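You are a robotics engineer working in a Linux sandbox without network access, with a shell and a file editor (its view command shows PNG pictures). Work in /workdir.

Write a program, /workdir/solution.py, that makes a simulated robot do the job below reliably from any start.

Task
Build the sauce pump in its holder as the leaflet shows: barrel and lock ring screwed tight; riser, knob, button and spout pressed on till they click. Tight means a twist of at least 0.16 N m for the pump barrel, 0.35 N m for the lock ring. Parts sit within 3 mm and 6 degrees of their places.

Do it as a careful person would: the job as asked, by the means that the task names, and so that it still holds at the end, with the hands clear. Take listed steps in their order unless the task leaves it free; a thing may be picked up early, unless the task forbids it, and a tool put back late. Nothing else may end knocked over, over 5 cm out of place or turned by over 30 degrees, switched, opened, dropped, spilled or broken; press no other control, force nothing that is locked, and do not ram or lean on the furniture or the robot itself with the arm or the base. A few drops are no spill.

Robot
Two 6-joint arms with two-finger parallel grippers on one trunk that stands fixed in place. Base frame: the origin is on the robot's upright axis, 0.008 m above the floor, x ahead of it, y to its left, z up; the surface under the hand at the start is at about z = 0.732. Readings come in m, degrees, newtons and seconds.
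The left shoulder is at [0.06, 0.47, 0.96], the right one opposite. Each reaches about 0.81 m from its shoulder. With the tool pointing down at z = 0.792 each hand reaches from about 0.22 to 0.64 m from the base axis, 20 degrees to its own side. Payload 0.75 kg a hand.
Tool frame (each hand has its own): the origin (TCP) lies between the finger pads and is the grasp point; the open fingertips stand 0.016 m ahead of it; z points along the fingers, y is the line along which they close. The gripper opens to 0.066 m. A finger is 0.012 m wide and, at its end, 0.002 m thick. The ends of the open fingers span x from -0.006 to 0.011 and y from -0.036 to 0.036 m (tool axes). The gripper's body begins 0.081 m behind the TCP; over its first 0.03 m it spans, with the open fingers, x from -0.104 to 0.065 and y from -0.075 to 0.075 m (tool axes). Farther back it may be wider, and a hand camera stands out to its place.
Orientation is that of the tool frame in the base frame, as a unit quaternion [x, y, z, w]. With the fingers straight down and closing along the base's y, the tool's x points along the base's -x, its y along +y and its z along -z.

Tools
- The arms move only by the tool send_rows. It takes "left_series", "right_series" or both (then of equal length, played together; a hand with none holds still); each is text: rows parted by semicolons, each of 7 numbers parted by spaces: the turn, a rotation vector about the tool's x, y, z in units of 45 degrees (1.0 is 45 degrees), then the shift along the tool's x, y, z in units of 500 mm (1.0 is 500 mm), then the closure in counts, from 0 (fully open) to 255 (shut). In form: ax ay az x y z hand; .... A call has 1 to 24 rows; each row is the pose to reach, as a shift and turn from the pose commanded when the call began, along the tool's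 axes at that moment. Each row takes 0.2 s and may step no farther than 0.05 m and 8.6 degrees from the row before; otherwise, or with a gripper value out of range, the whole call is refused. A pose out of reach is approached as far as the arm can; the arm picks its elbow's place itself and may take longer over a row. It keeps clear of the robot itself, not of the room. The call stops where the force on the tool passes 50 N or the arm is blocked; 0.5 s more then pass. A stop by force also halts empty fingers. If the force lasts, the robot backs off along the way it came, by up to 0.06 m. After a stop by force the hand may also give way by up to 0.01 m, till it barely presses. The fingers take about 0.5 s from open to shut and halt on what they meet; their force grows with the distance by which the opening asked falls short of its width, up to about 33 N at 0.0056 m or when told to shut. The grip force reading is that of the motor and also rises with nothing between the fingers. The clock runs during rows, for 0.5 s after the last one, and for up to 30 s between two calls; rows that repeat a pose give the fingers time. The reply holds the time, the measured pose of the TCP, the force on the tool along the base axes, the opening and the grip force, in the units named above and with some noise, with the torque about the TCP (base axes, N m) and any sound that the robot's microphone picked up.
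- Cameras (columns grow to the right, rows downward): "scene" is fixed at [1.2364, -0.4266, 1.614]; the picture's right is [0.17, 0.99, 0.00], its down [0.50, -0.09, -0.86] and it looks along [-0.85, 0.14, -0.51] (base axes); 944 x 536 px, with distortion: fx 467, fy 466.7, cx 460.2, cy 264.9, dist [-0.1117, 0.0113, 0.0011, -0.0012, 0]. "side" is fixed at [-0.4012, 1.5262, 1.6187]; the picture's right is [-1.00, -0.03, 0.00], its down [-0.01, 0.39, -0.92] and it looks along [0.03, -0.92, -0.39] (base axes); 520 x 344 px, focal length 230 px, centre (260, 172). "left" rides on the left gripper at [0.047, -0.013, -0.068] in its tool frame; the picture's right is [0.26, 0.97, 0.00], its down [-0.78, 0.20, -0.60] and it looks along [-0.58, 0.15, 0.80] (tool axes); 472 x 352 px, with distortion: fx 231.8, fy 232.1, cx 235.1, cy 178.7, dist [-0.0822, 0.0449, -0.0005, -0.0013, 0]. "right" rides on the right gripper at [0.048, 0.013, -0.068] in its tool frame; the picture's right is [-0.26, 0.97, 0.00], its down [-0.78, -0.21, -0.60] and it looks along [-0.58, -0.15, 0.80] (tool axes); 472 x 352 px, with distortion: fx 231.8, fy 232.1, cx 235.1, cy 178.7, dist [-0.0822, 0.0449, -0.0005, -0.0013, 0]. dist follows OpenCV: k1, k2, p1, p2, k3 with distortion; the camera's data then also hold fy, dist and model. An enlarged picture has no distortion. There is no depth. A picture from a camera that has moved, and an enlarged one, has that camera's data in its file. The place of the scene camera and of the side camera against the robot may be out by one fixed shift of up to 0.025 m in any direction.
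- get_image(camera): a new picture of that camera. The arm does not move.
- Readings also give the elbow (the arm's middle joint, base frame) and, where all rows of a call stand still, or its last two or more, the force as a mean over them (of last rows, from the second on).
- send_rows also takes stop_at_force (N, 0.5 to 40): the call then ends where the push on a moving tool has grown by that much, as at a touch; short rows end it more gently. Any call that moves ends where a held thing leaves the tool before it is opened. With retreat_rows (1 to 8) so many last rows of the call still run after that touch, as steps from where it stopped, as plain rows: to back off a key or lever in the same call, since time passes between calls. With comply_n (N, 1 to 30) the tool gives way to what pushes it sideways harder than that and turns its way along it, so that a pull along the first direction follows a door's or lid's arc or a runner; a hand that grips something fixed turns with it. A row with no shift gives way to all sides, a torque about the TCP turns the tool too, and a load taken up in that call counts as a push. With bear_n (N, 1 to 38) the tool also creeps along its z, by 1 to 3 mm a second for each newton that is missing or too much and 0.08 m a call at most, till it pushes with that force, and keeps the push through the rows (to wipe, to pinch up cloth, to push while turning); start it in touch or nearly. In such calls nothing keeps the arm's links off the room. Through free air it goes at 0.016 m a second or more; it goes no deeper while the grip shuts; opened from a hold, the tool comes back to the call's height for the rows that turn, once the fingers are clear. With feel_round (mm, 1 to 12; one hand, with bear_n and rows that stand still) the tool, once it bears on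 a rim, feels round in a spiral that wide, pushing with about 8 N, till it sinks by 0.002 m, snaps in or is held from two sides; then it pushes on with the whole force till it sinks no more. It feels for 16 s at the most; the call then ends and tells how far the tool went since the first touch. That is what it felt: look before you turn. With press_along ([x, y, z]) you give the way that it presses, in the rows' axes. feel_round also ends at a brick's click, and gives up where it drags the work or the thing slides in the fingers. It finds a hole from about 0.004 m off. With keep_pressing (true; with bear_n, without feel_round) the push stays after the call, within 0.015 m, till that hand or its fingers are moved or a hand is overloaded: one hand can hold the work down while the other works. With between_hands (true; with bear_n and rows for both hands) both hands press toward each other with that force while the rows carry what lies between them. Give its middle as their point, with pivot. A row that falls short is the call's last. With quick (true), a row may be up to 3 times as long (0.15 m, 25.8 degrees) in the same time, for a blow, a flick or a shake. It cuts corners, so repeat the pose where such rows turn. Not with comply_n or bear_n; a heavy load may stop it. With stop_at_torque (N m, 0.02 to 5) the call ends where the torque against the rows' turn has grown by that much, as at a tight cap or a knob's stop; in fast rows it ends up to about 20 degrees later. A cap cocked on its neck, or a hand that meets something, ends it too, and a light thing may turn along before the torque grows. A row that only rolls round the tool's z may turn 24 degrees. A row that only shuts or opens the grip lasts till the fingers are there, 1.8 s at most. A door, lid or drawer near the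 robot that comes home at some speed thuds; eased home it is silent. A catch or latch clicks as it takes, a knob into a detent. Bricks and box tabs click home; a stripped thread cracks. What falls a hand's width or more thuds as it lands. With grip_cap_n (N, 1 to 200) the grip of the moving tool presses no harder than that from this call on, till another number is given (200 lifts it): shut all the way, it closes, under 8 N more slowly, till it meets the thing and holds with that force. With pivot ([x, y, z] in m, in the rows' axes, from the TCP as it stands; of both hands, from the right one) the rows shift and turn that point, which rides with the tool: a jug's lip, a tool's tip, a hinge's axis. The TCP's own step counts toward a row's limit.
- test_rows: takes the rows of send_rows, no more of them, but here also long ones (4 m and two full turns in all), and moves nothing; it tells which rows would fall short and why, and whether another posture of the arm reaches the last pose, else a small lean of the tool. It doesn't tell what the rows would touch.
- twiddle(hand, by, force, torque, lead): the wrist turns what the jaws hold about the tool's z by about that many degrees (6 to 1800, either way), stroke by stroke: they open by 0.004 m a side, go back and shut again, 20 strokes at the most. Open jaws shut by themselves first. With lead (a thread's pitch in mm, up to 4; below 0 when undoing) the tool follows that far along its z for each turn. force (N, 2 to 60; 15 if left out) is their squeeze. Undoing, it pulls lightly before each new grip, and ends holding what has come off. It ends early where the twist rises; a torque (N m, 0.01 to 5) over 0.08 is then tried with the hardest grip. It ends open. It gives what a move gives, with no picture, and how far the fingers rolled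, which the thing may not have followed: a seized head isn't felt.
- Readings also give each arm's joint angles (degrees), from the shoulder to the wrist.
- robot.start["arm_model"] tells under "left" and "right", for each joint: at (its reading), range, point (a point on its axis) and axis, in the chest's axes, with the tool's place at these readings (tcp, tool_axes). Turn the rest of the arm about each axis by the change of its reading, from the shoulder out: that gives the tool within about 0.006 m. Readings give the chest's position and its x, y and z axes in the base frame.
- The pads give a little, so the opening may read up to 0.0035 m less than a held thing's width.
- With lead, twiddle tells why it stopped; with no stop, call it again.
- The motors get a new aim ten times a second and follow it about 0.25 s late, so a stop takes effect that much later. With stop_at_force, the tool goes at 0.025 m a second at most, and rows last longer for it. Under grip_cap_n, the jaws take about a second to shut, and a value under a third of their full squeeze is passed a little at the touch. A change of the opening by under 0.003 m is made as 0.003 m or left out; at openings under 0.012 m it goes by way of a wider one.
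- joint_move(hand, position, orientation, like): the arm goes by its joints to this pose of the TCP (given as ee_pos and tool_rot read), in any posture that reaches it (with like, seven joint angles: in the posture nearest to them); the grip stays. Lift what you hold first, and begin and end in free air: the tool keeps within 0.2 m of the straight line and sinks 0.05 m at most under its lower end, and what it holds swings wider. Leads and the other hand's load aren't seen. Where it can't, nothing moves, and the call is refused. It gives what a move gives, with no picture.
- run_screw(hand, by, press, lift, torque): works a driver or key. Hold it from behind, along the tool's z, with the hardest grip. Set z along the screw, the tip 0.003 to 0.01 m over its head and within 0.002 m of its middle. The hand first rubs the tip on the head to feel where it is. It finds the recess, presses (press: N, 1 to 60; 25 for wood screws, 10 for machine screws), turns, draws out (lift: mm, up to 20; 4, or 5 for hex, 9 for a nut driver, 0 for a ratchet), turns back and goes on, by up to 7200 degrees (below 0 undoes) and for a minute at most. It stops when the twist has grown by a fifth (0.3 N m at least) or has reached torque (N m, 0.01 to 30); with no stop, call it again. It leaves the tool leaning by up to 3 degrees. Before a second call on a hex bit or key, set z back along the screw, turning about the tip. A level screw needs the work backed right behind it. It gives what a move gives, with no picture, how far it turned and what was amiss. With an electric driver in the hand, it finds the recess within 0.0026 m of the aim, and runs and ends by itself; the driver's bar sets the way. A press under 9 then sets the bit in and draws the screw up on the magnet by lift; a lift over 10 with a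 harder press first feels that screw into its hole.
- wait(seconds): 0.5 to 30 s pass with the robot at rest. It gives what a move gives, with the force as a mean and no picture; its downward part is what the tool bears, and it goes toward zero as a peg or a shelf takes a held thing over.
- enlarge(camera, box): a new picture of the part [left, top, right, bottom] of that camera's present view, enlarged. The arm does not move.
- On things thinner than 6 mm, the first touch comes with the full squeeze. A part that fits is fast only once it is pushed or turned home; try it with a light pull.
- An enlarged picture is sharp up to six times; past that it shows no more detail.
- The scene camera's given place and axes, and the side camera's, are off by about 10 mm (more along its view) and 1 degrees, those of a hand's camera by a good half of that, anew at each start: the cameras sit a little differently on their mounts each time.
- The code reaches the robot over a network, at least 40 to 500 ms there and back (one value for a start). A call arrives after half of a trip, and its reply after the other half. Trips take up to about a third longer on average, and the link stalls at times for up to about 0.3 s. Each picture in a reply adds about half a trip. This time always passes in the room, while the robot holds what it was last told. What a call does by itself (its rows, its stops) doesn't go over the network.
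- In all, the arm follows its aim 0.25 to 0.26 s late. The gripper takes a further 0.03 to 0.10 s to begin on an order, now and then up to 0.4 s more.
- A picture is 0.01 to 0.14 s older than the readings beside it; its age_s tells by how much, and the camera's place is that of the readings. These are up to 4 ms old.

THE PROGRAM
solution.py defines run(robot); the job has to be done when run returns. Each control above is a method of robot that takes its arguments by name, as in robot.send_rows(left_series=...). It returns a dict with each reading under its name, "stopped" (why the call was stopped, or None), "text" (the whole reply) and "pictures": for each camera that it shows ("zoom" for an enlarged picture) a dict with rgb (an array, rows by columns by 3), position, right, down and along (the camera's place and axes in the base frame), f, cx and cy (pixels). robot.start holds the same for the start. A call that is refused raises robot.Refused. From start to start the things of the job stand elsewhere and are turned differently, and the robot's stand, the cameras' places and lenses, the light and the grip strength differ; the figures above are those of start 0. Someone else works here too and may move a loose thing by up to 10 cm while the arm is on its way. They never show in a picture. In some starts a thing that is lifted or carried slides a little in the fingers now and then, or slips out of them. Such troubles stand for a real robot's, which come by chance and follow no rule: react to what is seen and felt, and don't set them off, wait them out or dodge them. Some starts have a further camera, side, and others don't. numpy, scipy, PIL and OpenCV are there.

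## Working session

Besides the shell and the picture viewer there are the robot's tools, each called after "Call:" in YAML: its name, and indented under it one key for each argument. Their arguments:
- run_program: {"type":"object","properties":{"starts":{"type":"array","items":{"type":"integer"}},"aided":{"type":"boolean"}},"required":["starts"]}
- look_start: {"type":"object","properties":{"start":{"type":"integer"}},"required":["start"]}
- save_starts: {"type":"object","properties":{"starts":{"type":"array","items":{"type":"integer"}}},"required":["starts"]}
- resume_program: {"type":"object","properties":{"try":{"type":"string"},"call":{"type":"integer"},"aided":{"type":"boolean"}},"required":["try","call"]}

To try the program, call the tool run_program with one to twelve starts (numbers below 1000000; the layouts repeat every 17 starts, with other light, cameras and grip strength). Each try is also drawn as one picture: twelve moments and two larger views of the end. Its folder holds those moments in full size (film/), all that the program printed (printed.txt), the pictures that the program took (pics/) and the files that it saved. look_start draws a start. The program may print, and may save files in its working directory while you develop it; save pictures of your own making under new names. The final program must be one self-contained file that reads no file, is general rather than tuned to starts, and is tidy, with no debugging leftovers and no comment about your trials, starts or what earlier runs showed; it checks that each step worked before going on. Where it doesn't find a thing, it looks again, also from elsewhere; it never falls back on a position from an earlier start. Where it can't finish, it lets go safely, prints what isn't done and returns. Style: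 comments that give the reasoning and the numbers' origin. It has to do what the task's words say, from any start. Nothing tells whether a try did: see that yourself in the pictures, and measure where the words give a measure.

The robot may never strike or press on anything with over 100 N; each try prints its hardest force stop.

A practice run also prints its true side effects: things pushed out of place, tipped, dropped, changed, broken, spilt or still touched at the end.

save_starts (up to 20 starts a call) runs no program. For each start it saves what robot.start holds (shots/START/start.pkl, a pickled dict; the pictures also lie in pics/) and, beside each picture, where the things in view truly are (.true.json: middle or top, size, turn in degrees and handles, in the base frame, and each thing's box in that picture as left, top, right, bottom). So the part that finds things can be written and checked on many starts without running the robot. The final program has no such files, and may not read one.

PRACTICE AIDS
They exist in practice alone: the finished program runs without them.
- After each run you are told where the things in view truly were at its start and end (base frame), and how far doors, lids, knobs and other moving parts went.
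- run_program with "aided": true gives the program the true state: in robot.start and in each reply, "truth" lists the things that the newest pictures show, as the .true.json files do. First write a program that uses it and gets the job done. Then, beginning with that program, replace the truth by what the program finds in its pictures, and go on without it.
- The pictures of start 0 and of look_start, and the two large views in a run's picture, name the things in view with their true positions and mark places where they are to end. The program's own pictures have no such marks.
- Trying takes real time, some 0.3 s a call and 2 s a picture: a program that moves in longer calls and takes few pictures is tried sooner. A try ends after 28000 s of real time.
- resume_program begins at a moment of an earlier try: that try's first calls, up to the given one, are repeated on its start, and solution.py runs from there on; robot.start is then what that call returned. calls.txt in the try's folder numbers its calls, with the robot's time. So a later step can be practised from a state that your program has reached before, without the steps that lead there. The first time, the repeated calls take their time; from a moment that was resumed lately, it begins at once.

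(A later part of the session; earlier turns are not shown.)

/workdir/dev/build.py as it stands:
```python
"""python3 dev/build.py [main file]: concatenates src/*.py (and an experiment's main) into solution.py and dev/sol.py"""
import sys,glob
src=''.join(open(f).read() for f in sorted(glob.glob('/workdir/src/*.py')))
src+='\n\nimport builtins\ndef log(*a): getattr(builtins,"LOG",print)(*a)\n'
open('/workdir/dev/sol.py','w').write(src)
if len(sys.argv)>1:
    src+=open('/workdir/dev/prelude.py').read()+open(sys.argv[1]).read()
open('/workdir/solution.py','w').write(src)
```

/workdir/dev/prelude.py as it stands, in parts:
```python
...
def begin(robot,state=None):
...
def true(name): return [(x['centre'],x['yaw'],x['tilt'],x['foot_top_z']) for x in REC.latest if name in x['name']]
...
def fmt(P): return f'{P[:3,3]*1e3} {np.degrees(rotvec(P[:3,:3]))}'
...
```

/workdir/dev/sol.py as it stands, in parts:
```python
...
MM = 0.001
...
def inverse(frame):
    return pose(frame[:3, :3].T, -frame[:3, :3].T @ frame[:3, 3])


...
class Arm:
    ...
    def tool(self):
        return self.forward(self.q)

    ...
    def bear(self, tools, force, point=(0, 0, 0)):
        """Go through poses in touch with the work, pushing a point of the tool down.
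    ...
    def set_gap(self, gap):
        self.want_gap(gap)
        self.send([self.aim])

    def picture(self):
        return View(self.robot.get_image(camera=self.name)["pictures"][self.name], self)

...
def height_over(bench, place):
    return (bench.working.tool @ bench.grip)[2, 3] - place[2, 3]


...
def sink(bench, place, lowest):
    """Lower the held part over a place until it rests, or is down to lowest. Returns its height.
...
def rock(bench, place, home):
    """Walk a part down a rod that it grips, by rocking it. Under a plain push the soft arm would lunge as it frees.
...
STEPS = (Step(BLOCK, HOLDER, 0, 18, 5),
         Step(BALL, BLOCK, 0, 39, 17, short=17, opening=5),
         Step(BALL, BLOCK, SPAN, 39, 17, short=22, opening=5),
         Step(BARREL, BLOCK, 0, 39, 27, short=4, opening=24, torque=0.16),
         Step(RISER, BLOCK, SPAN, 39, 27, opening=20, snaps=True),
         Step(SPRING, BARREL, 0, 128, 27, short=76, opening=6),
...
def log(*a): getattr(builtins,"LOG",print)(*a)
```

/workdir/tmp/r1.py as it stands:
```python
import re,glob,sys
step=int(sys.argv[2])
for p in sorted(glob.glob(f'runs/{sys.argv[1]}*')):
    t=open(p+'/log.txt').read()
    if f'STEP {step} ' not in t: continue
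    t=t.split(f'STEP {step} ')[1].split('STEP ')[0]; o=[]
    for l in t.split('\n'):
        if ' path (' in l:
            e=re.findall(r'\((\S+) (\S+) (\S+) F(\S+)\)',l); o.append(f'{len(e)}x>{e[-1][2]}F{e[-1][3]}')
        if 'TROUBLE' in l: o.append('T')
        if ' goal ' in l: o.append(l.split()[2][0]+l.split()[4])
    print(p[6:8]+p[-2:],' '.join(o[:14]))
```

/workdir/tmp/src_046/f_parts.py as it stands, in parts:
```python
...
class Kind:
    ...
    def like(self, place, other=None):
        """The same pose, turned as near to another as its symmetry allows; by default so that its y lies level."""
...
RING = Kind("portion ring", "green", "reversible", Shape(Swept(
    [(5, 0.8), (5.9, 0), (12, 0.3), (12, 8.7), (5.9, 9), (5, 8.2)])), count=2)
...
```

```bash
cd /workdir && cat > tmp/e1.py <<'E'
def run(robot):
    b=begin(robot,'046_start61/at760.pkl'); a=b.working; step=STEPS[10]
    def T(tag):
        a.picture(); log(tag,round(height_over(b,place)/MM,1) if b.held else '',a.force,a.gap,true('portion'),true('piston'))
    place=(a.tool@b.grip).copy(); seat=b.pump.place@step.seat
    place=RING.like(seat,place)
    log(fmt(inverse(place)@a.tool@b.grip))
    T('start')
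    rock(b,place,4.5*MM); T('rocked')
    sink(b,place,-4*MM); T('sunk')
E
python3 dev/build.py tmp/e1.py; grep -n "def like" -A14 src/f_parts.py; grep -n "^RING\|^PISTON\|^GUIDE" -A5 src/f_parts.py
```

```text
33:    def like(self, place, other=None):
34-        """The same pose, turned as near to another as its symmetry allows; by default so that its y lies level."""
35-        if self.symmetry == "none":
36-            return place
37-        axis = place[:3, 2]
38-        if other is None:
39-            axis = UP if self.symmetry == "ball" else -axis if self.symmetry == "reversible" and axis[2] < 0 else axis
40-            rotation = rot_z(bearing(axis)) @ rot_y(angle_between(axis, UP))
41-        elif self.symmetry == "ball":
42-            rotation = other[:3, :3]
43-        else:
44-            rotation = Rotation.align_vectors(axis, other[:3, 2])[0].as_matrix() @ other[:3, :3]
45-        return pose(rotation, apply(place, self.shape.middle) - rotation @ self.shape.middle)
46-
47-    def headings(self, rest, step):
131:PISTON = Kind("piston", "white", "round", Shape(Swept(
132-    [(0, 0), (13, 0), (13, 2.5), (17.4, 2.5), (17.4, 7.5), (17.4, 10.4), (17.4, 16), (4.5, 16), (4.5, 95), (3.2, 95),
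133-     (3.2, 105), (2.2, 106), (0, 106)])))
134:GUIDE = Kind("rod guide", "yellow", "round", Shape(Swept(
135-    [(5.1, 0), (17, 0), (17, 10.3), (20.9, 10.3), (20.9, 13.8), (11, 13.8), (11, 23.6), (10.6, 24), (5.9, 24),
136-     (5.1, 23.2)])))
137-LID = Kind("pump lid", "steel", "none", Shape(
138-    Swept([(0, 0), (74.8, 0), (74.8, 14), (71.9, 14), (71.9, 2), (0, 2)], at=(22, 0, 0)),
139-    cavities=[bore(22.8, 2, (22.8, -2)), bore(13, 2, (13, -2), x=SPAN)]))
--
142:RING = Kind("portion ring", "green", "reversible", Shape(Swept(
143-    [(5, 0.8), (5.9, 0), (12, 0.3), (12, 8.7), (5.9, 9), (5, 8.2)])), count=2)
144-KNOB = Kind("pump knob", "black", "round", Shape(Swept(
145-    [(0, 10), (3.5, 10), (3.5, 0), (10.8, 0), (10.8, 11.2), (21, 15), (21, 17.7), (21, 22.6), (20.5, 23), (14.2, 23),
146-     (13.4, 22.2), (13.4, 18), (0, 18)])))
147-BUTTON = Kind("colour button", "red", "round", Shape(Swept(
```

Call:
resume_program:
  try: "046_start61"
  call: 760
  aided: true

```text
start 61: the program ran to its end; ended at 1617 s after 11 calls; force stops 0; side effects: sp portion0 is still touched; picture: runs/047_start61/film.png
truly, at the start (base frame, m): valve block middle [0.307, -0.087, 0.752], turned 78.0 degrees; valve ball middle [0.362, -0.47, 0.743], turned -161.0 degrees; valve ball middle [0.585, -0.464, 0.751], turned 149.0 degrees; return spring middle [0.379, 0.043, 0.757], turned -23.0 degrees; piston middle [0.451, 0.066, 0.788], turned -131.0 degrees; rod guide middle [0.263, 0.087, 0.747], turned -172.0 degrees; pump lid middle [0.381, -0.355, 0.742], turned 79.0 degrees; portion ring middle [0.329, -0.59, 0.739], turned -146.0 degrees; portion ring middle [0.559, -0.638, 0.739], turned -152.0 degrees; pump barrel middle [0.373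, 0.227, 0.76], turned -160.0 degrees; riser pipe middle [0.432, -0.079, 0.751], turned -17.0 degrees; lock ring middle [0.579, -0.022, 0.746], turned -62.0 degrees; pump knob middle [0.77, -0.475, 0.746], turned 119.0 degrees; colour button middle [0.358, -0.517, 0.742], turned 115.0 degrees; spout middle [0.572, -0.185, 0.745], turned 126.0 degrees; drying board middle [0.552, -0.472, 0.746], turned -91.0 degrees
truly, at the end (base frame, m): valve block middle [0.46, -0.177, 0.757], turned -90.0 degrees; return spring middle [0.46, -0.148, 0.784], turned 51.0 degrees; piston middle [0.46, -0.148, 0.86], turned 115.0 degrees; rod guide middle [0.46, -0.148, 0.865], turned -3.0 degrees; pump lid middle [0.46, -0.171, 0.854], turned -91.0 degrees; portion ring middle [0.46, -0.148, 0.881], turned -41.0 degrees; pump barrel middle [0.46, -0.149, 0.812], turned -179.0 degrees; riser pipe middle [0.46, -0.215, 0.816], turned -28.0 degrees; lock ring middle [0.459, -0.149, 0.861], turned -105.0 degrees; pump knob middle [0.77, -0.475, 0.746], turned 119.0 degrees; colour button middle [0.358, -0.517, 0.742], turned 115.0 degrees; spout middle [0.29, -0.096, 0.745], turned -161.0 degrees; pump leaflet middle [0.775, -0.109, 0.867], turned -84.0 degrees; drying board middle [0.553, -0.472, 0.746], turned -91.0 degrees
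```

```bash
cd /workdir; cat runs/047_start61/log.txt | cut -c1-600
```

```text
[760] [ 0.82 -0.75 14.99] [-0.33 -0.19  0.  ]
[761] start 15.0 [-5.4 -4.4  6.4] 0.0224 [([0.46, -0.148, 0.897], -41.0, 1, [0.892, 0.902])] [([0.46, -0.149, 0.86], 114.0, 0, [0.807, 0.913])]
[766]  path (0.5 0.9 13.6 F7) (0.3 1.0 11.9 F8) (-0.0 0.9 10.5 F6) (0.6 1.2 9.0 F13) (-2.8 -1.1 1.8 F-0)
[767] rocked 1.8 [-4.5 -3.4 -0.2] 0.0224 [([0.457, -0.15, 0.884], -41.0, 1, [0.879, 0.888])] [([0.458, -0.15, 0.86], 115.0, 2, [0.807, 0.914])]
[770]  path (0.8 1.3 -0.6 F10) (1.0 1.5 -0.6 F9) (1.0 1.5 -0.6 F8)
[771] sunk -0.6 [-1.7 -0.5  8.1] 0.0224 [([0.46, -0.148, 0.881], -41.0, 0, [0.877, 0.886])] [([0.46, -0.148, 0.86], 115.0, 0, [0.807, 0.913])]
```

```bash
cd /workdir && cat > tmp/e1.py <<'E'
def run(robot):
    b=begin(robot,'046_start61/at760.pkl'); a=b.working; step=STEPS[10]
    def T(tag):
        a.picture(); log(tag,round(height_over(b,place)/MM,1) if b.held else '',a.force,a.gap,true('portion'),true('piston'))
    place=(a.tool@b.grip).copy(); seat=b.pump.place@step.seat
    place=RING.like(seat,place)
    a.bear([a.tool]*2,0); T('relaxed')
    a.set_gap(0.036); T('opened')
    a.set_gap(0.036); T('later')
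    a.set_gap(0); T('shut')
    sink(b,place,-4*MM); T('sunk')
E
python3 dev/build.py tmp/e1.py
```

```text
(no output)
```

Call:
resume_program:
  try: "046_start61"
  call: 760
  aided: true

```text
start 61: the program ran to its end; ended at 1600 s after 11 calls; force stops 0; side effects: sp portion0 is still touched; picture: runs/048_start61/film.png
truly, at the start (base frame, m): valve block middle [0.307, -0.087, 0.752], turned 78.0 degrees; valve ball middle [0.362, -0.47, 0.743], turned -161.0 degrees; valve ball middle [0.585, -0.464, 0.751], turned 149.0 degrees; return spring middle [0.379, 0.043, 0.757], turned -23.0 degrees; piston middle [0.451, 0.066, 0.788], turned -131.0 degrees; rod guide middle [0.263, 0.087, 0.747], turned -172.0 degrees; pump lid middle [0.381, -0.355, 0.742], turned 79.0 degrees; portion ring middle [0.329, -0.59, 0.739], turned -146.0 degrees; portion ring middle [0.559, -0.638, 0.739], turned -152.0 degrees; pump barrel middle [0.373, 0.227, 0.76], turned -160.0 degrees; riser pipe middle [0.432, -0.079, 0.751], turned -17.0 degrees; lock ring middle [0.579, -0.022, 0.746], turned -62.0 degrees; pump knob middle [0.77, -0.475, 0.746], turned 119.0 degrees; colour button middle [0.358, -0.517, 0.742], turned 115.0 degrees; spout middle [0.572, -0.185, 0.745], turned 126.0 degrees; drying board middle [0.552, -0.472, 0.746], turned -91.0 degrees
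truly, at the end (base frame, m): valve block middle [0.46, -0.177, 0.757], turned -90.0 degrees; piston middle [0.459, -0.149, 0.86], turned 114.0 degrees; rod guide middle [0.459, -0.149, 0.865], turned -3.0 degrees; pump lid middle [0.46, -0.171, 0.854], turned -91.0 degrees; portion ring middle [0.459, -0.148, 0.897], turned -41.0 degrees; riser pipe middle [0.46, -0.215, 0.816], turned -28.0 degrees; lock ring middle [0.459, -0.149, 0.861], turned -105.0 degrees; pump knob middle [0.77, -0.475, 0.746], turned 119.0 degrees; colour button middle [0.358, -0.517, 0.742], turned 115.0 degrees; spout middle [0.29, -0.096, 0.745], turned -161.0 degrees; pump leaflet middle [0.775, -0.109, 0.867], turned -84.0 degrees; drying board middle [0.553, -0.472, 0.746], turned -91.0 degrees
```

```bash
cd /workdir; cat runs/048_start61/log.txt | cut -c1-600
```

```text
[762] relaxed 15.2 [-4.7 -3.3 -2.7] 0.0224 [([0.459, -0.148, 0.897], -41.0, 0, [0.893, 0.902])] [([0.46, -0.149, 0.86], 114.0, 0, [0.807, 0.913])]
[764] opened 15.2 [-1.1 -0.8 -0.4] 0.0364 [([0.46, -0.148, 0.897], -41.0, 0, [0.893, 0.902]), ([0.559, -0.638, 0.739], -152.0, 0, [0.735, 0.744])] [([0.46, -0.149, 0.86], 114.0, 0, [0.807, 0.913])]
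[766] later 15.2 [ 0.  -1.3 -0.1] 0.0364 [([0.46, -0.148, 0.897], -41.0, 0, [0.893, 0.902]), ([0.559, -0.638, 0.739], -152.0, 0, [0.735, 0.744])] [([0.46, -0.149, 0.86], 114.0, 0, [0.807, 0.913])]
[768] shut 15.8 [-5.3 -4.  -1.1] 0.0224 [([0.459, -0.148, 0.898], -41.0, 1, [0.893, 0.902])] [([0.46, -0.149, 0.86], 114.0, 0, [0.807, 0.913])]
[770]  path (-0.0 1.4 15.2 F4) (-0.0 1.3 15.2 F6)
[771] sunk 15.2 [-1.3 -1.   5.8] 0.0224 [([0.459, -0.148, 0.897], -41.0, 1, [0.892, 0.902])] [([0.459, -0.149, 0.86], 114.0, 0, [0.807, 0.913])]
```

```bash
cd /workdir; python3 tmp/r1.py '04[456]' 11 | cut -c1-100 | tr '\n' ';'; echo; python3 tmp/r1.py '04[456]' 7 | cut -c1-160; grep -n "def match" -B3 -A22 src/i_find.py
```

```text
4444 r1 10x>-0.5F10;4445 r4 7x>-0.8F15;4446 T r29 8x>0.1F7;4447 r24 7x>-0.4F6;4448 8x>1.0F8 l15 12x>-1.1F9;4453 8x>-0.7F6 l0 12x>-0.4F5;4455 r29 9x>-0.2F6;4549 r24 11x>-0.4F9;4550 r38 9x>-1.2F6;4552 r24 7x>-0.2F11;4554 l21 11x>-0.9F6;4557 r20 6x>-0.9F14;4558 r36 9x>-4.8F4;4559 r25 8x>-0.4F7;4560 r10 14x>-5.0F5;4573 9x>0.1F8 l6 8x>-4.9F2;4663 r30 13x>-0.7F10;4664 r23 T r23 2x>38.1F17 3x>33.5F2 6x>-6.4F14;4665 8x>1.2F7 l0 9x>-1.0F11;4668 l24 14x>-0.3F6;4669 r24 9x>-0.7F8;4670 9x>-0.7F6 l1 10x>-1.1F5;4672 r29 10x>-0.4F6;
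4444 T r0 8x>39.4F10 23x>0.7F5 2x>0.5F11
4445 9x>-0.2F9 r5 22x>1.0F4
4446 l30 12x>37.0F5 1x>30.9F2 13x>0.7F4
4447 l26 7x>39.9F12 14x>0.2F9 2x>0.6F5
4448 l20 9x>40.8F4 1x>29.8F-2 7x>20.3F5 1x>12.6F-1 5x>5.7F5 1x>1.1F1 2x>0.4F11
4453 l0 9x>36.7F5 10x>1.0F5 2x>0.9F11
4455 l20 15x>0.6F5
4549 l30 9x>39.7F5 29x>0.1F5 2x>0.2F9
4550 l20 8x>34.7F6 1x>20.9F2 4x>15.8F7 1x>0.9F9 2x>0.4F12
4552 l25 8x>40.6F12 23x>1.0F6 2x>1.1F4
4554 l0 10x>35.9F6 10x>1.1F7 2x>0.8F7
4557 l40 32x>0.0F9
4558 l15 14x>0.5F7
4559 l29 9x>35.9F6 1x>27.4F5 3x>25.7F8 2x>11.6F5 3x>10.0F6 2x>0.0F8 2x>-0.2F9
4560 l30 6x>39.9F5 9x>0.4F11 2x>0.5F9
4573 l10 8x>39.9F14 16x>11.4F0 3x>-0.1F11
4661 r10 9x>35.6F8 1x>24.6F1 7x>0.7F6
4663 l30 15x>26.4F6 21x>0.2F8 2x>0.3F5
4664 l24 9x>41.2F9 30x>1.7F3 3x>1.3F6
4665 l15 T l14 12x>37.2F8 13x>0.4F4 2x>0.1F5
4668 l11 15x>0.6F5
4669 l24 9x>29.0F5 1x>18.7F1 2x>17.5F6 2x>7.5F4 3x>6.4F5 2x>0.5F8 2x>0.5F4
4670 l0 8x>39.1F6 9x>0.8F5 2x>0.6F6
4672 l20 6x>40.9F5 23x>2.7F1 3x>0.7F6
4677 l30 T
139-        colour = np.median(self.colours.reshape(-1, 3).take(self.cells(faces), axis=0, mode="clip"), axis=0)
140-        return (colour[::2] - colour[1]).astype(np.float32)
141-
142:    def match(self, edges, tints, pattern, spots, yaw, share=1):
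143-        """How well a pattern, turned by yaw, fits at each of these spots (offsets from the chart's corner)."""
144-        points, angles, faces, beside = (column[:int(share * len(column)) + 1] for column in pattern)
145-        lines, inner, outer = (field.take(self.cells(spots)[:, None] + self.cells(marks @ rot_z(yaw).T), mode="clip")
146-                               for field, marks in ((edges, points), (tints, faces), (tints, beside)))
147-        lines = (lines @ np.exp(2j * (angles + np.radians(yaw))).astype(np.complex64)).real / len(angles)
148-        return (lines + 0.1) * (inner.mean(1) - 0.6 * outer.mean(1)).clip(0)
149-
150-    def guesses(self, kind, rests, allowed, neutral, most=12):
151-        """The best poses for a kind, with their scores. allowed(points) tells where its middle may be."""
152-        tints = np.array([np.minimum(tint(layer.astype(np.float32), kind.colour, neutral), self.open)
153-                          for layer in self.colours], np.float32)
154-        grid = np.argwhere(self.open[::4, ::4]) * 4 * self.CELL
155-        grid = np.c_[grid, np.zeros(len(grid))]
156-        corner = np.r_[self.low, self.table]
157-        grid = grid[allowed(corner + grid)]
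158-        near = (np.argwhere(np.ones((7, 7, 3))) - [3, 3, 0]) * [self.CELL, self.CELL, self.LAYER]
159-        found = []
160-        for rest in rests if len(grid) else ():
161-            pattern = seen_from_above(kind, rest, self.CEILING)
162-            step = min(12, np.degrees(9 * MM / kind.shape.radius))
163-            yaws = kind.headings(rest, step)
164-            scores = np.array([self.match(self.soft, tints, pattern, grid, yaw, 0.33) for yaw in yaws])
```

```bash
cd /workdir && cat src/l_plan.py
```

```text
# ---------------------------------------------------------------- planning holds
# A part may have to change hands, or to be stood up, on its way to the pump. It is then put down on a free spot of
# the table and taken anew. The cheapest chain of such holds is found by a search.

PAD_X, TIP_Z = 2.5 * MM, 16 * MM  # the middle of a pad's width, and the fingertips, in tool axes
OPENING = 12 * MM  # how much wider than a part the fingers go round it
GRAZE = -1.5 * MM  # as a last resort the fingers may brush a neighbour by this much
STOPOVER = 3  # the cost of putting a part down on its way; a hand that leans by 35 degrees costs 1
SPINS = range(0, 360, 15)


class Pinch:
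    """Where the fingers take a part: a point between them, its width there and how far the tips reach beyond it.

    They close across the z of axes, at any of the spins about it.
    """

    def __init__(self, point, width, bite, cost=0.0, spins=SPINS, axes=np.eye(3)):
        self.frame, self.width, self.bite = pose(axes, np.array(point) * MM), width * MM, bite * MM
        self.cost, self.spins = cost, spins


PINCHES = {
    BLOCK: [Pinch((0, 0, 26), 55.8, 9, 0, (0, 180)), Pinch((0, 0, 17), 55.8, 9, 1, (0, 180))],
    BALL: [Pinch((0, 0, 8), 16, 6), Pinch((0, 0, 8), 16, 3.5, 1.5)],
    BARREL: [Pinch((0, 0, 81), 53.4, 10), Pinch((0, 0, 46), 43, 10, 0.3), Pinch((0, 0, 46), 43, 5, 1.5)],
    RISER: [Pinch((0, 0, 101), 17.8, 7.5), Pinch((0, 0, 52), 23.8, 9, 0.3), Pinch((0, 0, 52), 23.8, 4, 1.3)],
    SPRING: [Pinch((0, 0, 37), 34, 8), Pinch((0, 0, 22), 34, 8, 1)],
    PISTON: [Pinch((0, 0, 86), 9, 12), Pinch((0, 0, 45), 9, 5, 1)],
    GUIDE: [Pinch((0, 0, 20), 22, 5), Pinch((0, 0, 21), 22, 4, 0.3), Pinch((0, 0, 21.5), 22, 3, 0.7),
            Pinch((0, 0, 12), 41.8, 6, 1.5)],
    LID: [Pinch((22 + 73.3 * np.cos(a), 73.3 * np.sin(a), 10), 2.9, 6.5, 0, (np.degrees(a) + 90, np.degrees(a) - 90))
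          for a in np.radians(SPINS)],
    LOCK_RING: [Pinch((0, 0, 11), 56.4, 6), Pinch((0, 0, 11), 56.4, 1, 2), Pinch((0, 0, 11), 56.4, -4, 6)],
    RING: [Pinch((0, 0, 6), 24, 4), Pinch((0, 0, 7.5), 24, 3, 0.7)],
    KNOB: [Pinch((0, 0, 19), 42, 9), Pinch((0, 0, 18.5), 42, 3, 2)],
    BUTTON: [Pinch((0, 0, 10.5), 25.8, 4), Pinch((0, 0, 11.5), 25.8, 2.5, 0.7)],
    SPOUT: [Pinch((0, 0, 19), 26.8, 9), Pinch((0, 0, 9), 26.8, 4.5, 0.7),
            Pinch((29, 0, 26.9), 8.8, 5, 1.5, range(0, 360, 20), rot_y(90))]}


@cache
def symmetries(kind, step):
    """Turns that leave a part as it is, so many degrees apart."""
    pitches = range(-60, 61, 10) if kind.symmetry == "ball" else [0]
    return np.array([turned(np.eye(4), rot_z(spin) @ rot_y(pitch), kind.shape.middle)
                     for spin in range(0, 360, 360 if kind.symmetry == "none" else step) for pitch in pitches])


@cache
def grips(kind):
    """Poses of the tool in a part's frame, less those that symmetry gives, each with its width and cost."""
    found = []
    for pinch in PINCHES[kind]:
        for spin in pinch.spins if kind.symmetry == "none" else [0]:
            for pitch in range(0, 360, {"ball": 360, "none": 10}.get(kind.symmetry, 5)):
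                tool = pinch.frame @ tool_pose((0, 0, 0), spin, pitch) @ pose(position=[-PAD_X, 0, pinch.bite - TIP_Z])
                points = apply(inverse(tool), kind.shape.skin)
                shut, body = hand_clearance(points, pinch.width)
                wide = hand_clearance(points, min(pinch.width + OPENING, FULL_GAP))[0]
                if shut > -0.6 * MM and wide > 0.5 * MM and body > 10 * MM:
                    found.append((tool, pinch.width, pinch.cost))
    return [np.array(column) for column in zip(*found)]


class Stop:
    """A pose that a part is taken or let go in, coming down from lift above, and the stop that it then settles in."""

    def __init__(self, place, cost=0.0, lift=0.025, opening=OPENING, rest=None):
        self.place, self.cost, self.lift, self.opening, self.rest = place, cost, lift, opening, rest or self


# An arm's tool on a part at a stop. grip is the number of the entry of grips().
Hold = namedtuple("Hold", "cost stop arm grip tool width gap")


def holds_at(bench, kind, stop, tools, widths, arms, step=SPINS.step):
    """The holds that the arms reach on a part there. Upright hands with level fingers cost the least."""
    tools = stop.place @ symmetries(kind, step)[:, None] @ tools
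    numbers = np.broadcast_to(np.arange(len(widths)), tools.shape[:2])
    lean, skew = np.degrees(np.arccos(-tools[..., 2, 2].clip(-1, 1))), np.degrees(np.arcsin(tools[..., 2, 1].clip(-1, 1)))
    keep = (lean < 66) & (np.abs(skew) < 50)
    tools, numbers, cost = tools[keep], numbers[keep], (lean[keep] / 35) ** 2 + np.abs(skew[keep] / 12) ** 1.5
    gaps = np.minimum(widths + stop.opening, FULL_GAP)
    tips = (tools[:, 2, :3] @ finger_corners(0).T).min(-1) - np.abs(tools[:, 2, 1]) * gaps[numbers] / 2
    body = (tools[:, 2, :3] @ HAND_BODY.points.T).min(-1) - 8 * MM
    room = np.minimum(tips, body) + tools[:, 2, 3] - min(bench.table, apply(stop.place, kind.shape.points)[:, 2].min())
    # A part held far from its centre of mass swings round between the pads.
    lever = np.cross(apply(stop.place, kind.bulk.centre) - tools[:, :3, 3] - 8 * MM * tools[:, :3, 2], tools[:, :3, 1])[:, 2]
    cost += stop.cost + 3 * ramp(room, 1.5 * MM, -2 * MM) ** 2 + (lever / (28 * MM)) ** 2
    tools, numbers, cost = (column[room > -2 * MM] for column in (tools, numbers, cost))
    lifted = tools.copy()
    lifted[:, 2, 3] += stop.lift
    found = []
    for arm in arms:
        q, fine = arm.solve(np.array([tools, lifted, drawn_back(tools, 0.04)]))
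        total = cost + strain(q).max(0) + 6 * ramp(burden(q[0], kind.bulk.mass), HEAVY - 0.05, HEAVY + 0.15) ** 2
        found += [Hold(total[k], stop, arm, numbers[k], tools[k], widths[numbers[k]], gaps[numbers[k]])
                  for k in np.nonzero(fine.all(0))[0]]
    return found


def picks(bench, thing):
    """The holds on a part where it lies. In a tight spot the fingers may open less widely."""
    return [hold for stop in (Stop(thing.place), Stop(thing.place, 1.5, opening=OPENING / 2))
            for hold in holds_at(bench, thing.kind, stop, *grips(thing.kind)[:2], bench.arms, 5)]


def puts(bench, stop):
    """The holds that bring the held part to a stop."""
    return holds_at(bench, bench.held.kind, stop, inverse(bench.grip)[None], np.array([bench.width]), [bench.working])


def elbow_room(points, tool, width, wide):
    """The least distance of these points from the hand, shut there and open on its way in and out."""
    local, room = apply(inverse(tool), points), 1
    local = local[(local[:, 2] < 0.03) & np.all(np.abs(local[:, :2]) < np.where(local[:, 2:] < -0.05, 0.14, 0.07), axis=1)]
    for shift, gap in ((0, wide), (0, width), (0.015 * UP, wide), (0.04 * UP, wide), (-0.03 * tool[2, :3], width)):
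        if room < GRAZE or not len(local):
            break
        fingers, body = hand_clearance(local + shift, gap)
        room = min(room, fingers, body - 8 * MM)
    return room


def crowding(points, hold):
    """A cost for things near a hold."""
    room = elbow_room(points, hold.tool, hold.width, hold.gap)
    return 2 * ramp(room, 8 * MM, 0) ** 2 + 12 * ramp(room, 0.3 * MM, GRAZE) if room > GRAZE else np.inf


def free_stops(bench, thing):
    """Stops on free spots of the table, well within reach and away from the holder."""
    cell, stops = 5 * MM, []
    spots = np.stack(np.meshgrid(np.arange(0.18, 0.72, cell), np.arange(-0.52, 0.52, cell)), -1)
    room = cKDTree(np.vstack([bench.obstacles(thing)[:, :2], *bench.shunned])).query(spots)[0]
    # The pump's lid will overhang the holder, and bar the way to what lies behind it.
    beside = spots - next(other for other in bench.things if other.kind is HOLDER).middle[:2]
    room = np.min([room, bench.margin(spots) - 0.01, np.hypot(beside[..., 0].clip(max=0), beside[..., 1]) - 0.11], axis=0)
    # One spot in each strip of the table, so that each arm has some, and some serve both.
    strips = np.digitize(spots[..., 1], [-0.22, -0.1, 0, 0.1, 0.22])
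    handy = np.all(np.abs(spots - [0.445, 0]) < [0.175, 0.42], axis=-1)
    for rest in thing.kind.rests:
        plain = thing.kind.symmetry != "none" and abs(rest[2, 2]) > 0.99
        leanings, turns = thing.kind.leanings(rest), [pose(rot_z(yaw)) for yaw in range(0, 360, 45)]
        if plain:
            leanings, turns = [turn @ leaning for leaning in leanings[:1] for turn in turns], turns[:1]
        opening = 2 * OPENING if plain and thing.kind in (BARREL, RISER) else OPENING  # so as not to catch the collar
        for turn in turns:
            footprint = cv2.convexHull((apply(turn @ rest, thing.shape.points)[:, :2] / cell + 20.5).astype(np.int32))
            spare = cv2.erode(room, cv2.fillConvexPoly(np.zeros((41, 41), np.uint8), footprint, 1))
            merit = np.where(handy & (spare > 15 * MM), np.minimum(spare, 0.06) - np.abs(spots - [0.38, 0]) @ [0.1, 0.05], -1)
            for strip in np.unique(strips[merit > -1]):
                k = np.unravel_index(np.where(strips == strip, merit, -1).argmax(), merit.shape)
                # What lies on its side may roll.
                cost = STOPOVER + 2 * ramp(spare[k], 0.06, 0) + 1.5 * (rest[2, 2] < 0.99)
                spot = shifted(turn, [*spots[k], bench.table])
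                settled = Stop(spot @ rest, cost, opening=opening)
                stops += [settled] + [Stop(spot @ leaning, cost + 1, rest=settled) for leaning in leanings]
    return stops


def cheapest_chain(bench, thing, goal, stopovers, aside):
    """An A* search from the part as it is to the goal; with aside, by way of a stopover. Returns cost and first hold.

    Nodes are stops, and pairs of an arm and a grip. Holds are tested for crowding only once they are the cheapest.
    """
    kind, points = thing.kind, bench.obstacles(thing)
    tools, widths, costs = grips(kind)
    queue, order, links, done = [], itertools.count(), {}, set()
    for stop in [goal, *stopovers]:
        for hold in holds_at(bench, kind, stop, tools, widths, bench.arms):
            links.setdefault(stop, []).append(hold)
            for early in (False,) if stop is goal else (False, True):
                links.setdefault((hold.arm, hold.grip, early), []).append(hold)
    last_leg = min([hold.cost for hold in links.get(goal, ())], default=0)

    @cache
    def near(x, y):
        return points[np.linalg.norm(points[:, :2] - [x, y], axis=1) < 0.18 + 2 * (points[:, 2] - bench.table)]

    def offer(cost, node, first, untested):
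        if node not in done and cost < np.inf:
            heappush(queue, (cost + last_leg * (node is not goal), next(order), cost, node, first, untested))

    if bench.held:
        for stop in stopovers if aside else [goal, *stopovers]:
            for hold in puts(bench, stop):
                offer(hold.cost, stop.rest, hold, hold)
    else:
        for hold in picks(bench, thing):
            offer(hold.cost + costs[hold.grip], (hold.arm, hold.grip, aside), hold, hold)
    while queue:
        cost, node, first, untested = heappop(queue)[2:]
        if node in done:
            continue
        if untested:
            offer(cost + crowding(near(*untested.tool[:2, 3].round(1)), untested), node, first, None)
        elif node is goal:
            return cost, first
        else:
            done.add(node)
            for hold in links.get(node, ()):
                if node is hold.stop:
                    offer(cost + hold.cost - node.cost + costs[hold.grip], (hold.arm, hold.grip, False), first, hold)
                else:
                    offer(cost + hold.cost, hold.stop.rest, first, hold)
    return np.inf, None


def next_hold(bench, thing, goal, aside):
    """Where to take a part next, or to put it if it is held, on its way to the goal."""
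    cost, first = cheapest_chain(bench, thing, goal, [], aside)
    if cost > STOPOVER + 1.5:
        last_resort = [Stop(bench.origin, 5 * STOPOVER, opening=OPENING / 2)] if bench.held else []
        cost, first = cheapest_chain(bench, thing, goal, free_stops(bench, thing) + last_resort, aside)
    log("plan", thing.kind.name, round(cost, 1))
    if first is None:
        raise Barred(f"the hands find no way to bring the {thing.kind.name} there")
    return first
```

```bash
cd /workdir && cat src/i_find.py
```

```text
# ---------------------------------------------------------------- finding things

def ramp(values, start, end):
    return np.clip((values - start) / (end - start), 0, 1)


def tint(colours, name, neutral):
    """How much a colour is of that name (0 to 1).

    Colours are logarithms of the ratio to the bare table's, so that grey things show the cast given as neutral.
    """
    light, cast = colours.mean(-1), colours[..., ::2] - colours[..., 1:2]
    if neutral is None:
        return np.ones_like(light)
    red, blue = np.moveaxis(cast - neutral, -1, 0)
    plain = ramp(np.hypot(red, blue) - length(neutral), 0.3, 0.1)
    grey = ramp((cast @ neutral + 0.001) / (neutral @ neutral + 0.002), 0.1, 0.6)
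    return {"green": lambda: ramp(red + blue, -0.2, -0.45) * ramp(red, -0.02, -0.15),
            "yellow": lambda: ramp(cast[..., 1], 0, -0.15) * ramp(blue, -0.2, -0.35) * ramp(np.abs(red - 0.1), 0.35, 0.2),
            "red": lambda: ramp(red, 0.35, 0.55),
            "blue": lambda: ramp(blue - red, 0.2, 0.4),
            "black": lambda: ramp(light, -0.15, -0.45) * plain,
            "white": lambda: ramp(light, -0.1, 0.2) * grey * plain,
            "steel": lambda: (0.25 + 0.75 * grey) * plain}[name]()


def seen_from_above(kind, rest, ceiling):
    """What shows from above: points and directions of the level lines, points of the faces and points just beside."""
    shape, back, chance = kind.shape, inverse(rest), np.random.default_rng(0)
    eyes = apply(back, [rot_z(way) @ rot_y(slant) @ UP for way, slant in ((0, 0), (40, 50), (130, 65), (220, 80), (310, 35))])
    # Glints on a steel tube run like its outlines as seen from the side.
    shiny = kind.colour == "steel" and abs(rest[2, 2]) < 0.5
    points, tangents = (np.vstack(column) for column in
                        zip(*[shape.lines(eye, shape.radius / 40) for eye in eyes[:5 if shiny else 1]]))
    shown = ~shape.hides(points, eyes[0])
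    points, tangents = apply(rest, points[shown]), tangents[shown] @ rest[:3, :3].T
    keep = chance.permutation(np.nonzero((points[:, 2] < ceiling) & (np.abs(tangents[:, 2]) < (0.1 if shiny else 0.9)))[0])[:150]
    corners = apply(rest, shape.points)
    columns = np.repeat(chance.uniform(corners.min(0) - 14 * MM, corners.max(0) + 14 * MM, (1500, 1, 3)), 58, axis=1)
    columns[..., 2] = np.linspace(ceiling, 1 * MM, 58)
    depths = shape.depth(apply(back, columns))
    faces = columns[np.arange(len(columns)), (depths < 0).argmax(1)][depths.min(1) < 0]
    # The holder is known by its black wall, not by its plate.
    faces = faces[faces[:, 2] > 10 * MM] if shape is HOLDER.shape else faces
    beside = columns[np.arange(len(columns)), depths.argmin(1)][np.abs(depths.min(1) - 10 * MM) < 4 * MM]
    return points[keep], np.arctan2(tangents[keep, 1], tangents[keep, 0]), faces[:48], beside[:48]


class Chart:
    """The table seen from above, merged from many views.

    Each view is laid on a stack of level planes. A thing's level edges fall together only on the plane at their own
    height, where they add up, while shadows, glints and edges at other heights blur away.
    """
    CELL, LAYER, LAYERS = 1.5 * MM, 4 * MM, 15
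    CEILING = (LAYERS - 1) * LAYER

    def __init__(self, views, table, low, high):
        self.views, self.table, self.low = views, table, np.array(low)
        size = 8 * np.ceil((np.array(high) - low) / self.CELL / 8).astype(int)
        self.edges = np.zeros((self.LAYERS, *size, 2), np.float32)
        self.colours = np.zeros((self.LAYERS, *size, 3), np.float32)
        self.seen = np.zeros((self.LAYERS, *size), np.float32)
        coarse = self.low + (np.stack(np.indices(size // 8), -1) * 8 + 3.5) * self.CELL
        for view in views:
            self.add(view, coarse)
        self.edges /= self.seen[..., None] + 0.3
        self.colours /= self.seen[..., None] + 1e-6
        self.colours = self.colours.astype(np.float16)
        self.sharp = self.edges.view(np.complex64)[..., 0]
        self.soft = np.empty_like(self.sharp)
        for layer, soft in zip(self.edges, self.soft):
            soft[:] = cv2.GaussianBlur(layer, (0, 0), 2.2).view(np.complex64)[..., 0]
            layer[:] = cv2.GaussianBlur(layer, (0, 0), 0.6)
        self.open = (self.seen[2] > 0.1).astype(np.float32)
        del self.seen

    def add(self, view, coarse):
        clear = view.clear().astype(np.float32)
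        picture = np.dstack([view.rgb.astype(np.float32), clear])
        for layer in range(self.LAYERS):
            grid = np.dstack([coarse, np.full(coarse.shape[:2], self.table + layer * self.LAYER)])
            pixels, away = view.project(grid), np.linalg.norm(grid - view.eye, axis=-1)
            # Steep, near views show a thing most as it looks from above.
            weight = np.clip(((view.eye[2] - grid[..., 2]) / away - 0.6) / 0.3, 0, 1) * np.minimum(0.3 / away, 1) ** 2
            rows, columns = np.nonzero(weight * view.contains(pixels, -10))
            if not len(rows):
                continue
            part = np.s_[rows.min():rows.max() + 1, columns.min():columns.max() + 1]
            cells = layer, *[slice(8 * span.start, 8 * span.stop) for span in part]
            pixels, weight = (cv2.resize(a[part].astype(np.float32), None, fx=8, fy=8) for a in (pixels, weight))
            flat = sample(picture, pixels)
            weight *= cv2.erode(flat[..., 3], np.ones((5, 5)), borderValue=0)
            if layer == 0:
                bare = np.median(flat[::4, ::4, :3][weight[::4, ::4] > 0], axis=0) if weight[::4, ::4].any() else None
            if bare is None:
                return
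            field = edge_field(flat[..., :3])
            self.edges[cells] += field * (weight / (np.hypot(field[..., 0], field[..., 1]) + 0.35))[..., None]
            self.colours[cells] += np.log((flat[..., :3] + 8) / (bare + 8)) * weight[..., None]
            self.seen[cells] += weight

    def best_views(self, point, count=4):
        """The views that show a point nearest and steepest, the best one last."""
        showing = [view for view in self.views if view.contains(view.project(point), 15) and not any(
            shape.hides(apply(inverse(place), [point]), apply(inverse(place), view.eye)) for shape, place in view.hiders)]
        return sorted(showing, key=lambda view: (view.eye[2] - point[2]) / length(view.eye - point) ** 2)[-count:]

    def cells(self, points):
        """Steps through the flattened stack that make up these offsets."""
        rows, columns = self.open.shape
        steps = np.round(points / [self.CELL, self.CELL, self.LAYER]).astype(int)
        return (steps[..., 2] * rows + steps[..., 0]) * columns + steps[..., 1]

    def erase(self, kind, place):
        """Take a known thing out, so that it passes for nothing else. What may lie on it still shows."""
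        corners = (apply(place, kind.shape.points)[:, :2] - self.low) / self.CELL
        mask = cv2.fillConvexPoly(np.zeros(self.open.shape, np.uint8),
                                  cv2.convexHull(corners[:, ::-1].round().astype(np.int32)), 1)
        rows, columns = np.nonzero(cv2.dilate(mask, cv2.getStructuringElement(cv2.MORPH_ELLIPSE, (7, 7))))
        carries = kind in CARRIERS
        self.open[rows, columns] = np.minimum(self.open[rows, columns], 0.6 * carries)
        if carries:
            lines = apply(place, kind.shape.lines(apply(inverse(place), place[:3, 3] + UP), self.CELL)[0])
            # On a plane above or below it, an edge is smeared by about a third of the difference in height.
            tree = cKDTree((lines - np.r_[self.low, self.table]) * [1, 1, 0.15])
            for layer in range(self.LAYERS):
                spots = np.c_[rows * self.CELL, columns * self.CELL, np.full(len(rows), 0.15 * layer * self.LAYER)]
                near = tree.query(spots, distance_upper_bound=5 * MM)[0]
                self.sharp[layer, rows, columns] *= near > 3 * MM
                self.soft[layer, rows, columns] *= near > 4.5 * MM

    def cast_of(self, kind, place):
        """The cast that a white or steel thing shows."""
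        rest = shifted(place, -np.r_[place[:2, 3], self.table])
        faces = seen_from_above(kind, rest, self.CEILING)[2] + np.r_[place[:2, 3] - self.low, 0]
        colour = np.median(self.colours.reshape(-1, 3).take(self.cells(faces), axis=0, mode="clip"), axis=0)
        return (colour[::2] - colour[1]).astype(np.float32)

    def match(self, edges, tints, pattern, spots, yaw, share=1):
        """How well a pattern, turned by yaw, fits at each of these spots (offsets from the chart's corner)."""
        points, angles, faces, beside = (column[:int(share * len(column)) + 1] for column in pattern)
        lines, inner, outer = (field.take(self.cells(spots)[:, None] + self.cells(marks @ rot_z(yaw).T), mode="clip")
                               for field, marks in ((edges, points), (tints, faces), (tints, beside)))
        lines = (lines @ np.exp(2j * (angles + np.radians(yaw))).astype(np.complex64)).real / len(angles)
        return (lines + 0.1) * (inner.mean(1) - 0.6 * outer.mean(1)).clip(0)

    def guesses(self, kind, rests, allowed, neutral, most=12):
        """The best poses for a kind, with their scores. allowed(points) tells where its middle may be."""
        tints = np.array([np.minimum(tint(layer.astype(np.float32), kind.colour, neutral), self.open)
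                          for layer in self.colours], np.float32)
        grid = np.argwhere(self.open[::4, ::4]) * 4 * self.CELL
        grid = np.c_[grid, np.zeros(len(grid))]
        corner = np.r_[self.low, self.table]
        grid = grid[allowed(corner + grid)]
        near = (np.argwhere(np.ones((7, 7, 3))) - [3, 3, 0]) * [self.CELL, self.CELL, self.LAYER]
        found = []
        for rest in rests if len(grid) else ():
            pattern = seen_from_above(kind, rest, self.CEILING)
            step = min(12, np.degrees(9 * MM / kind.shape.radius))
            yaws = kind.headings(rest, step)
            scores = np.array([self.match(self.soft, tints, pattern, grid, yaw, 0.33) for yaw in yaws])
            for _ in range(4 * most):
                i, j = np.unravel_index(scores.argmax(), scores.shape)
                if scores[i, j] <= 0:
                    break
                scores[np.ix_(np.abs(wrap(yaws - yaws[i])) < 2.5 * step,
                              np.abs(grid - grid[j]).max(1) < 0.4 * kind.shape.radius + 4 * MM)] = 0
                fine = yaws[i] + step * np.array([-0.5, -0.25, 0, 0.25, 0.5] if len(yaws) > 1 else [0])
                close = np.array([self.match(self.sharp, tints, pattern, grid[j] + near, yaw) for yaw in fine])
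                # Most things lie on the table itself rather than on the board or on the holder's plate.
                close *= 1 - 15 * near[:, 2]
                a, b = np.unravel_index(close.argmax(), close.shape)
                found.append((close[a, b], pose(rot_z(fine[a]), corner + grid[j] + near[b]) @ rest))
        best = []
        for score, place in sorted(found, key=lambda entry: -entry[0]):
            if all(kind.apart(place, other) > 0.3 * kind.shape.radius + 4 * MM for _, other in best):
                best.append((score, place))
        return best[:most]

    def sparkles(self, neutral, allowed, most=8):
        """Guesses for a ball on the open table. Its outline hardly shows, but it is a small spot of high contrast."""
        colours = self.colours[2].astype(np.float32)
        contrast = np.linalg.norm(colours - cv2.GaussianBlur(colours, (0, 0), 2.5), axis=-1)
        radii = np.hypot(*np.mgrid[-12:13, -12:13]) * self.CELL
        disc, around = (mask / mask.sum() for mask in (radii <= 8 * MM, np.abs(radii - 15 * MM) <= 3 * MM))
        scores = (cv2.filter2D(contrast, -1, disc - 2 * around) * (self.open == 1)
                  * cv2.filter2D(tint(colours, "steel", neutral), -1, disc))
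        cells = np.argwhere((scores == cv2.dilate(scores, np.ones((11, 11)))) & (scores > 0))
        spots = np.c_[self.low + cells * self.CELL, np.full(len(cells), self.table)]
        found = [(2 * scores[tuple(cell)], pose(position=spot)) for cell, spot in zip(cells, spots) if allowed(spot[None])]
        return sorted(found, key=lambda entry: -entry[0])[:most]
```

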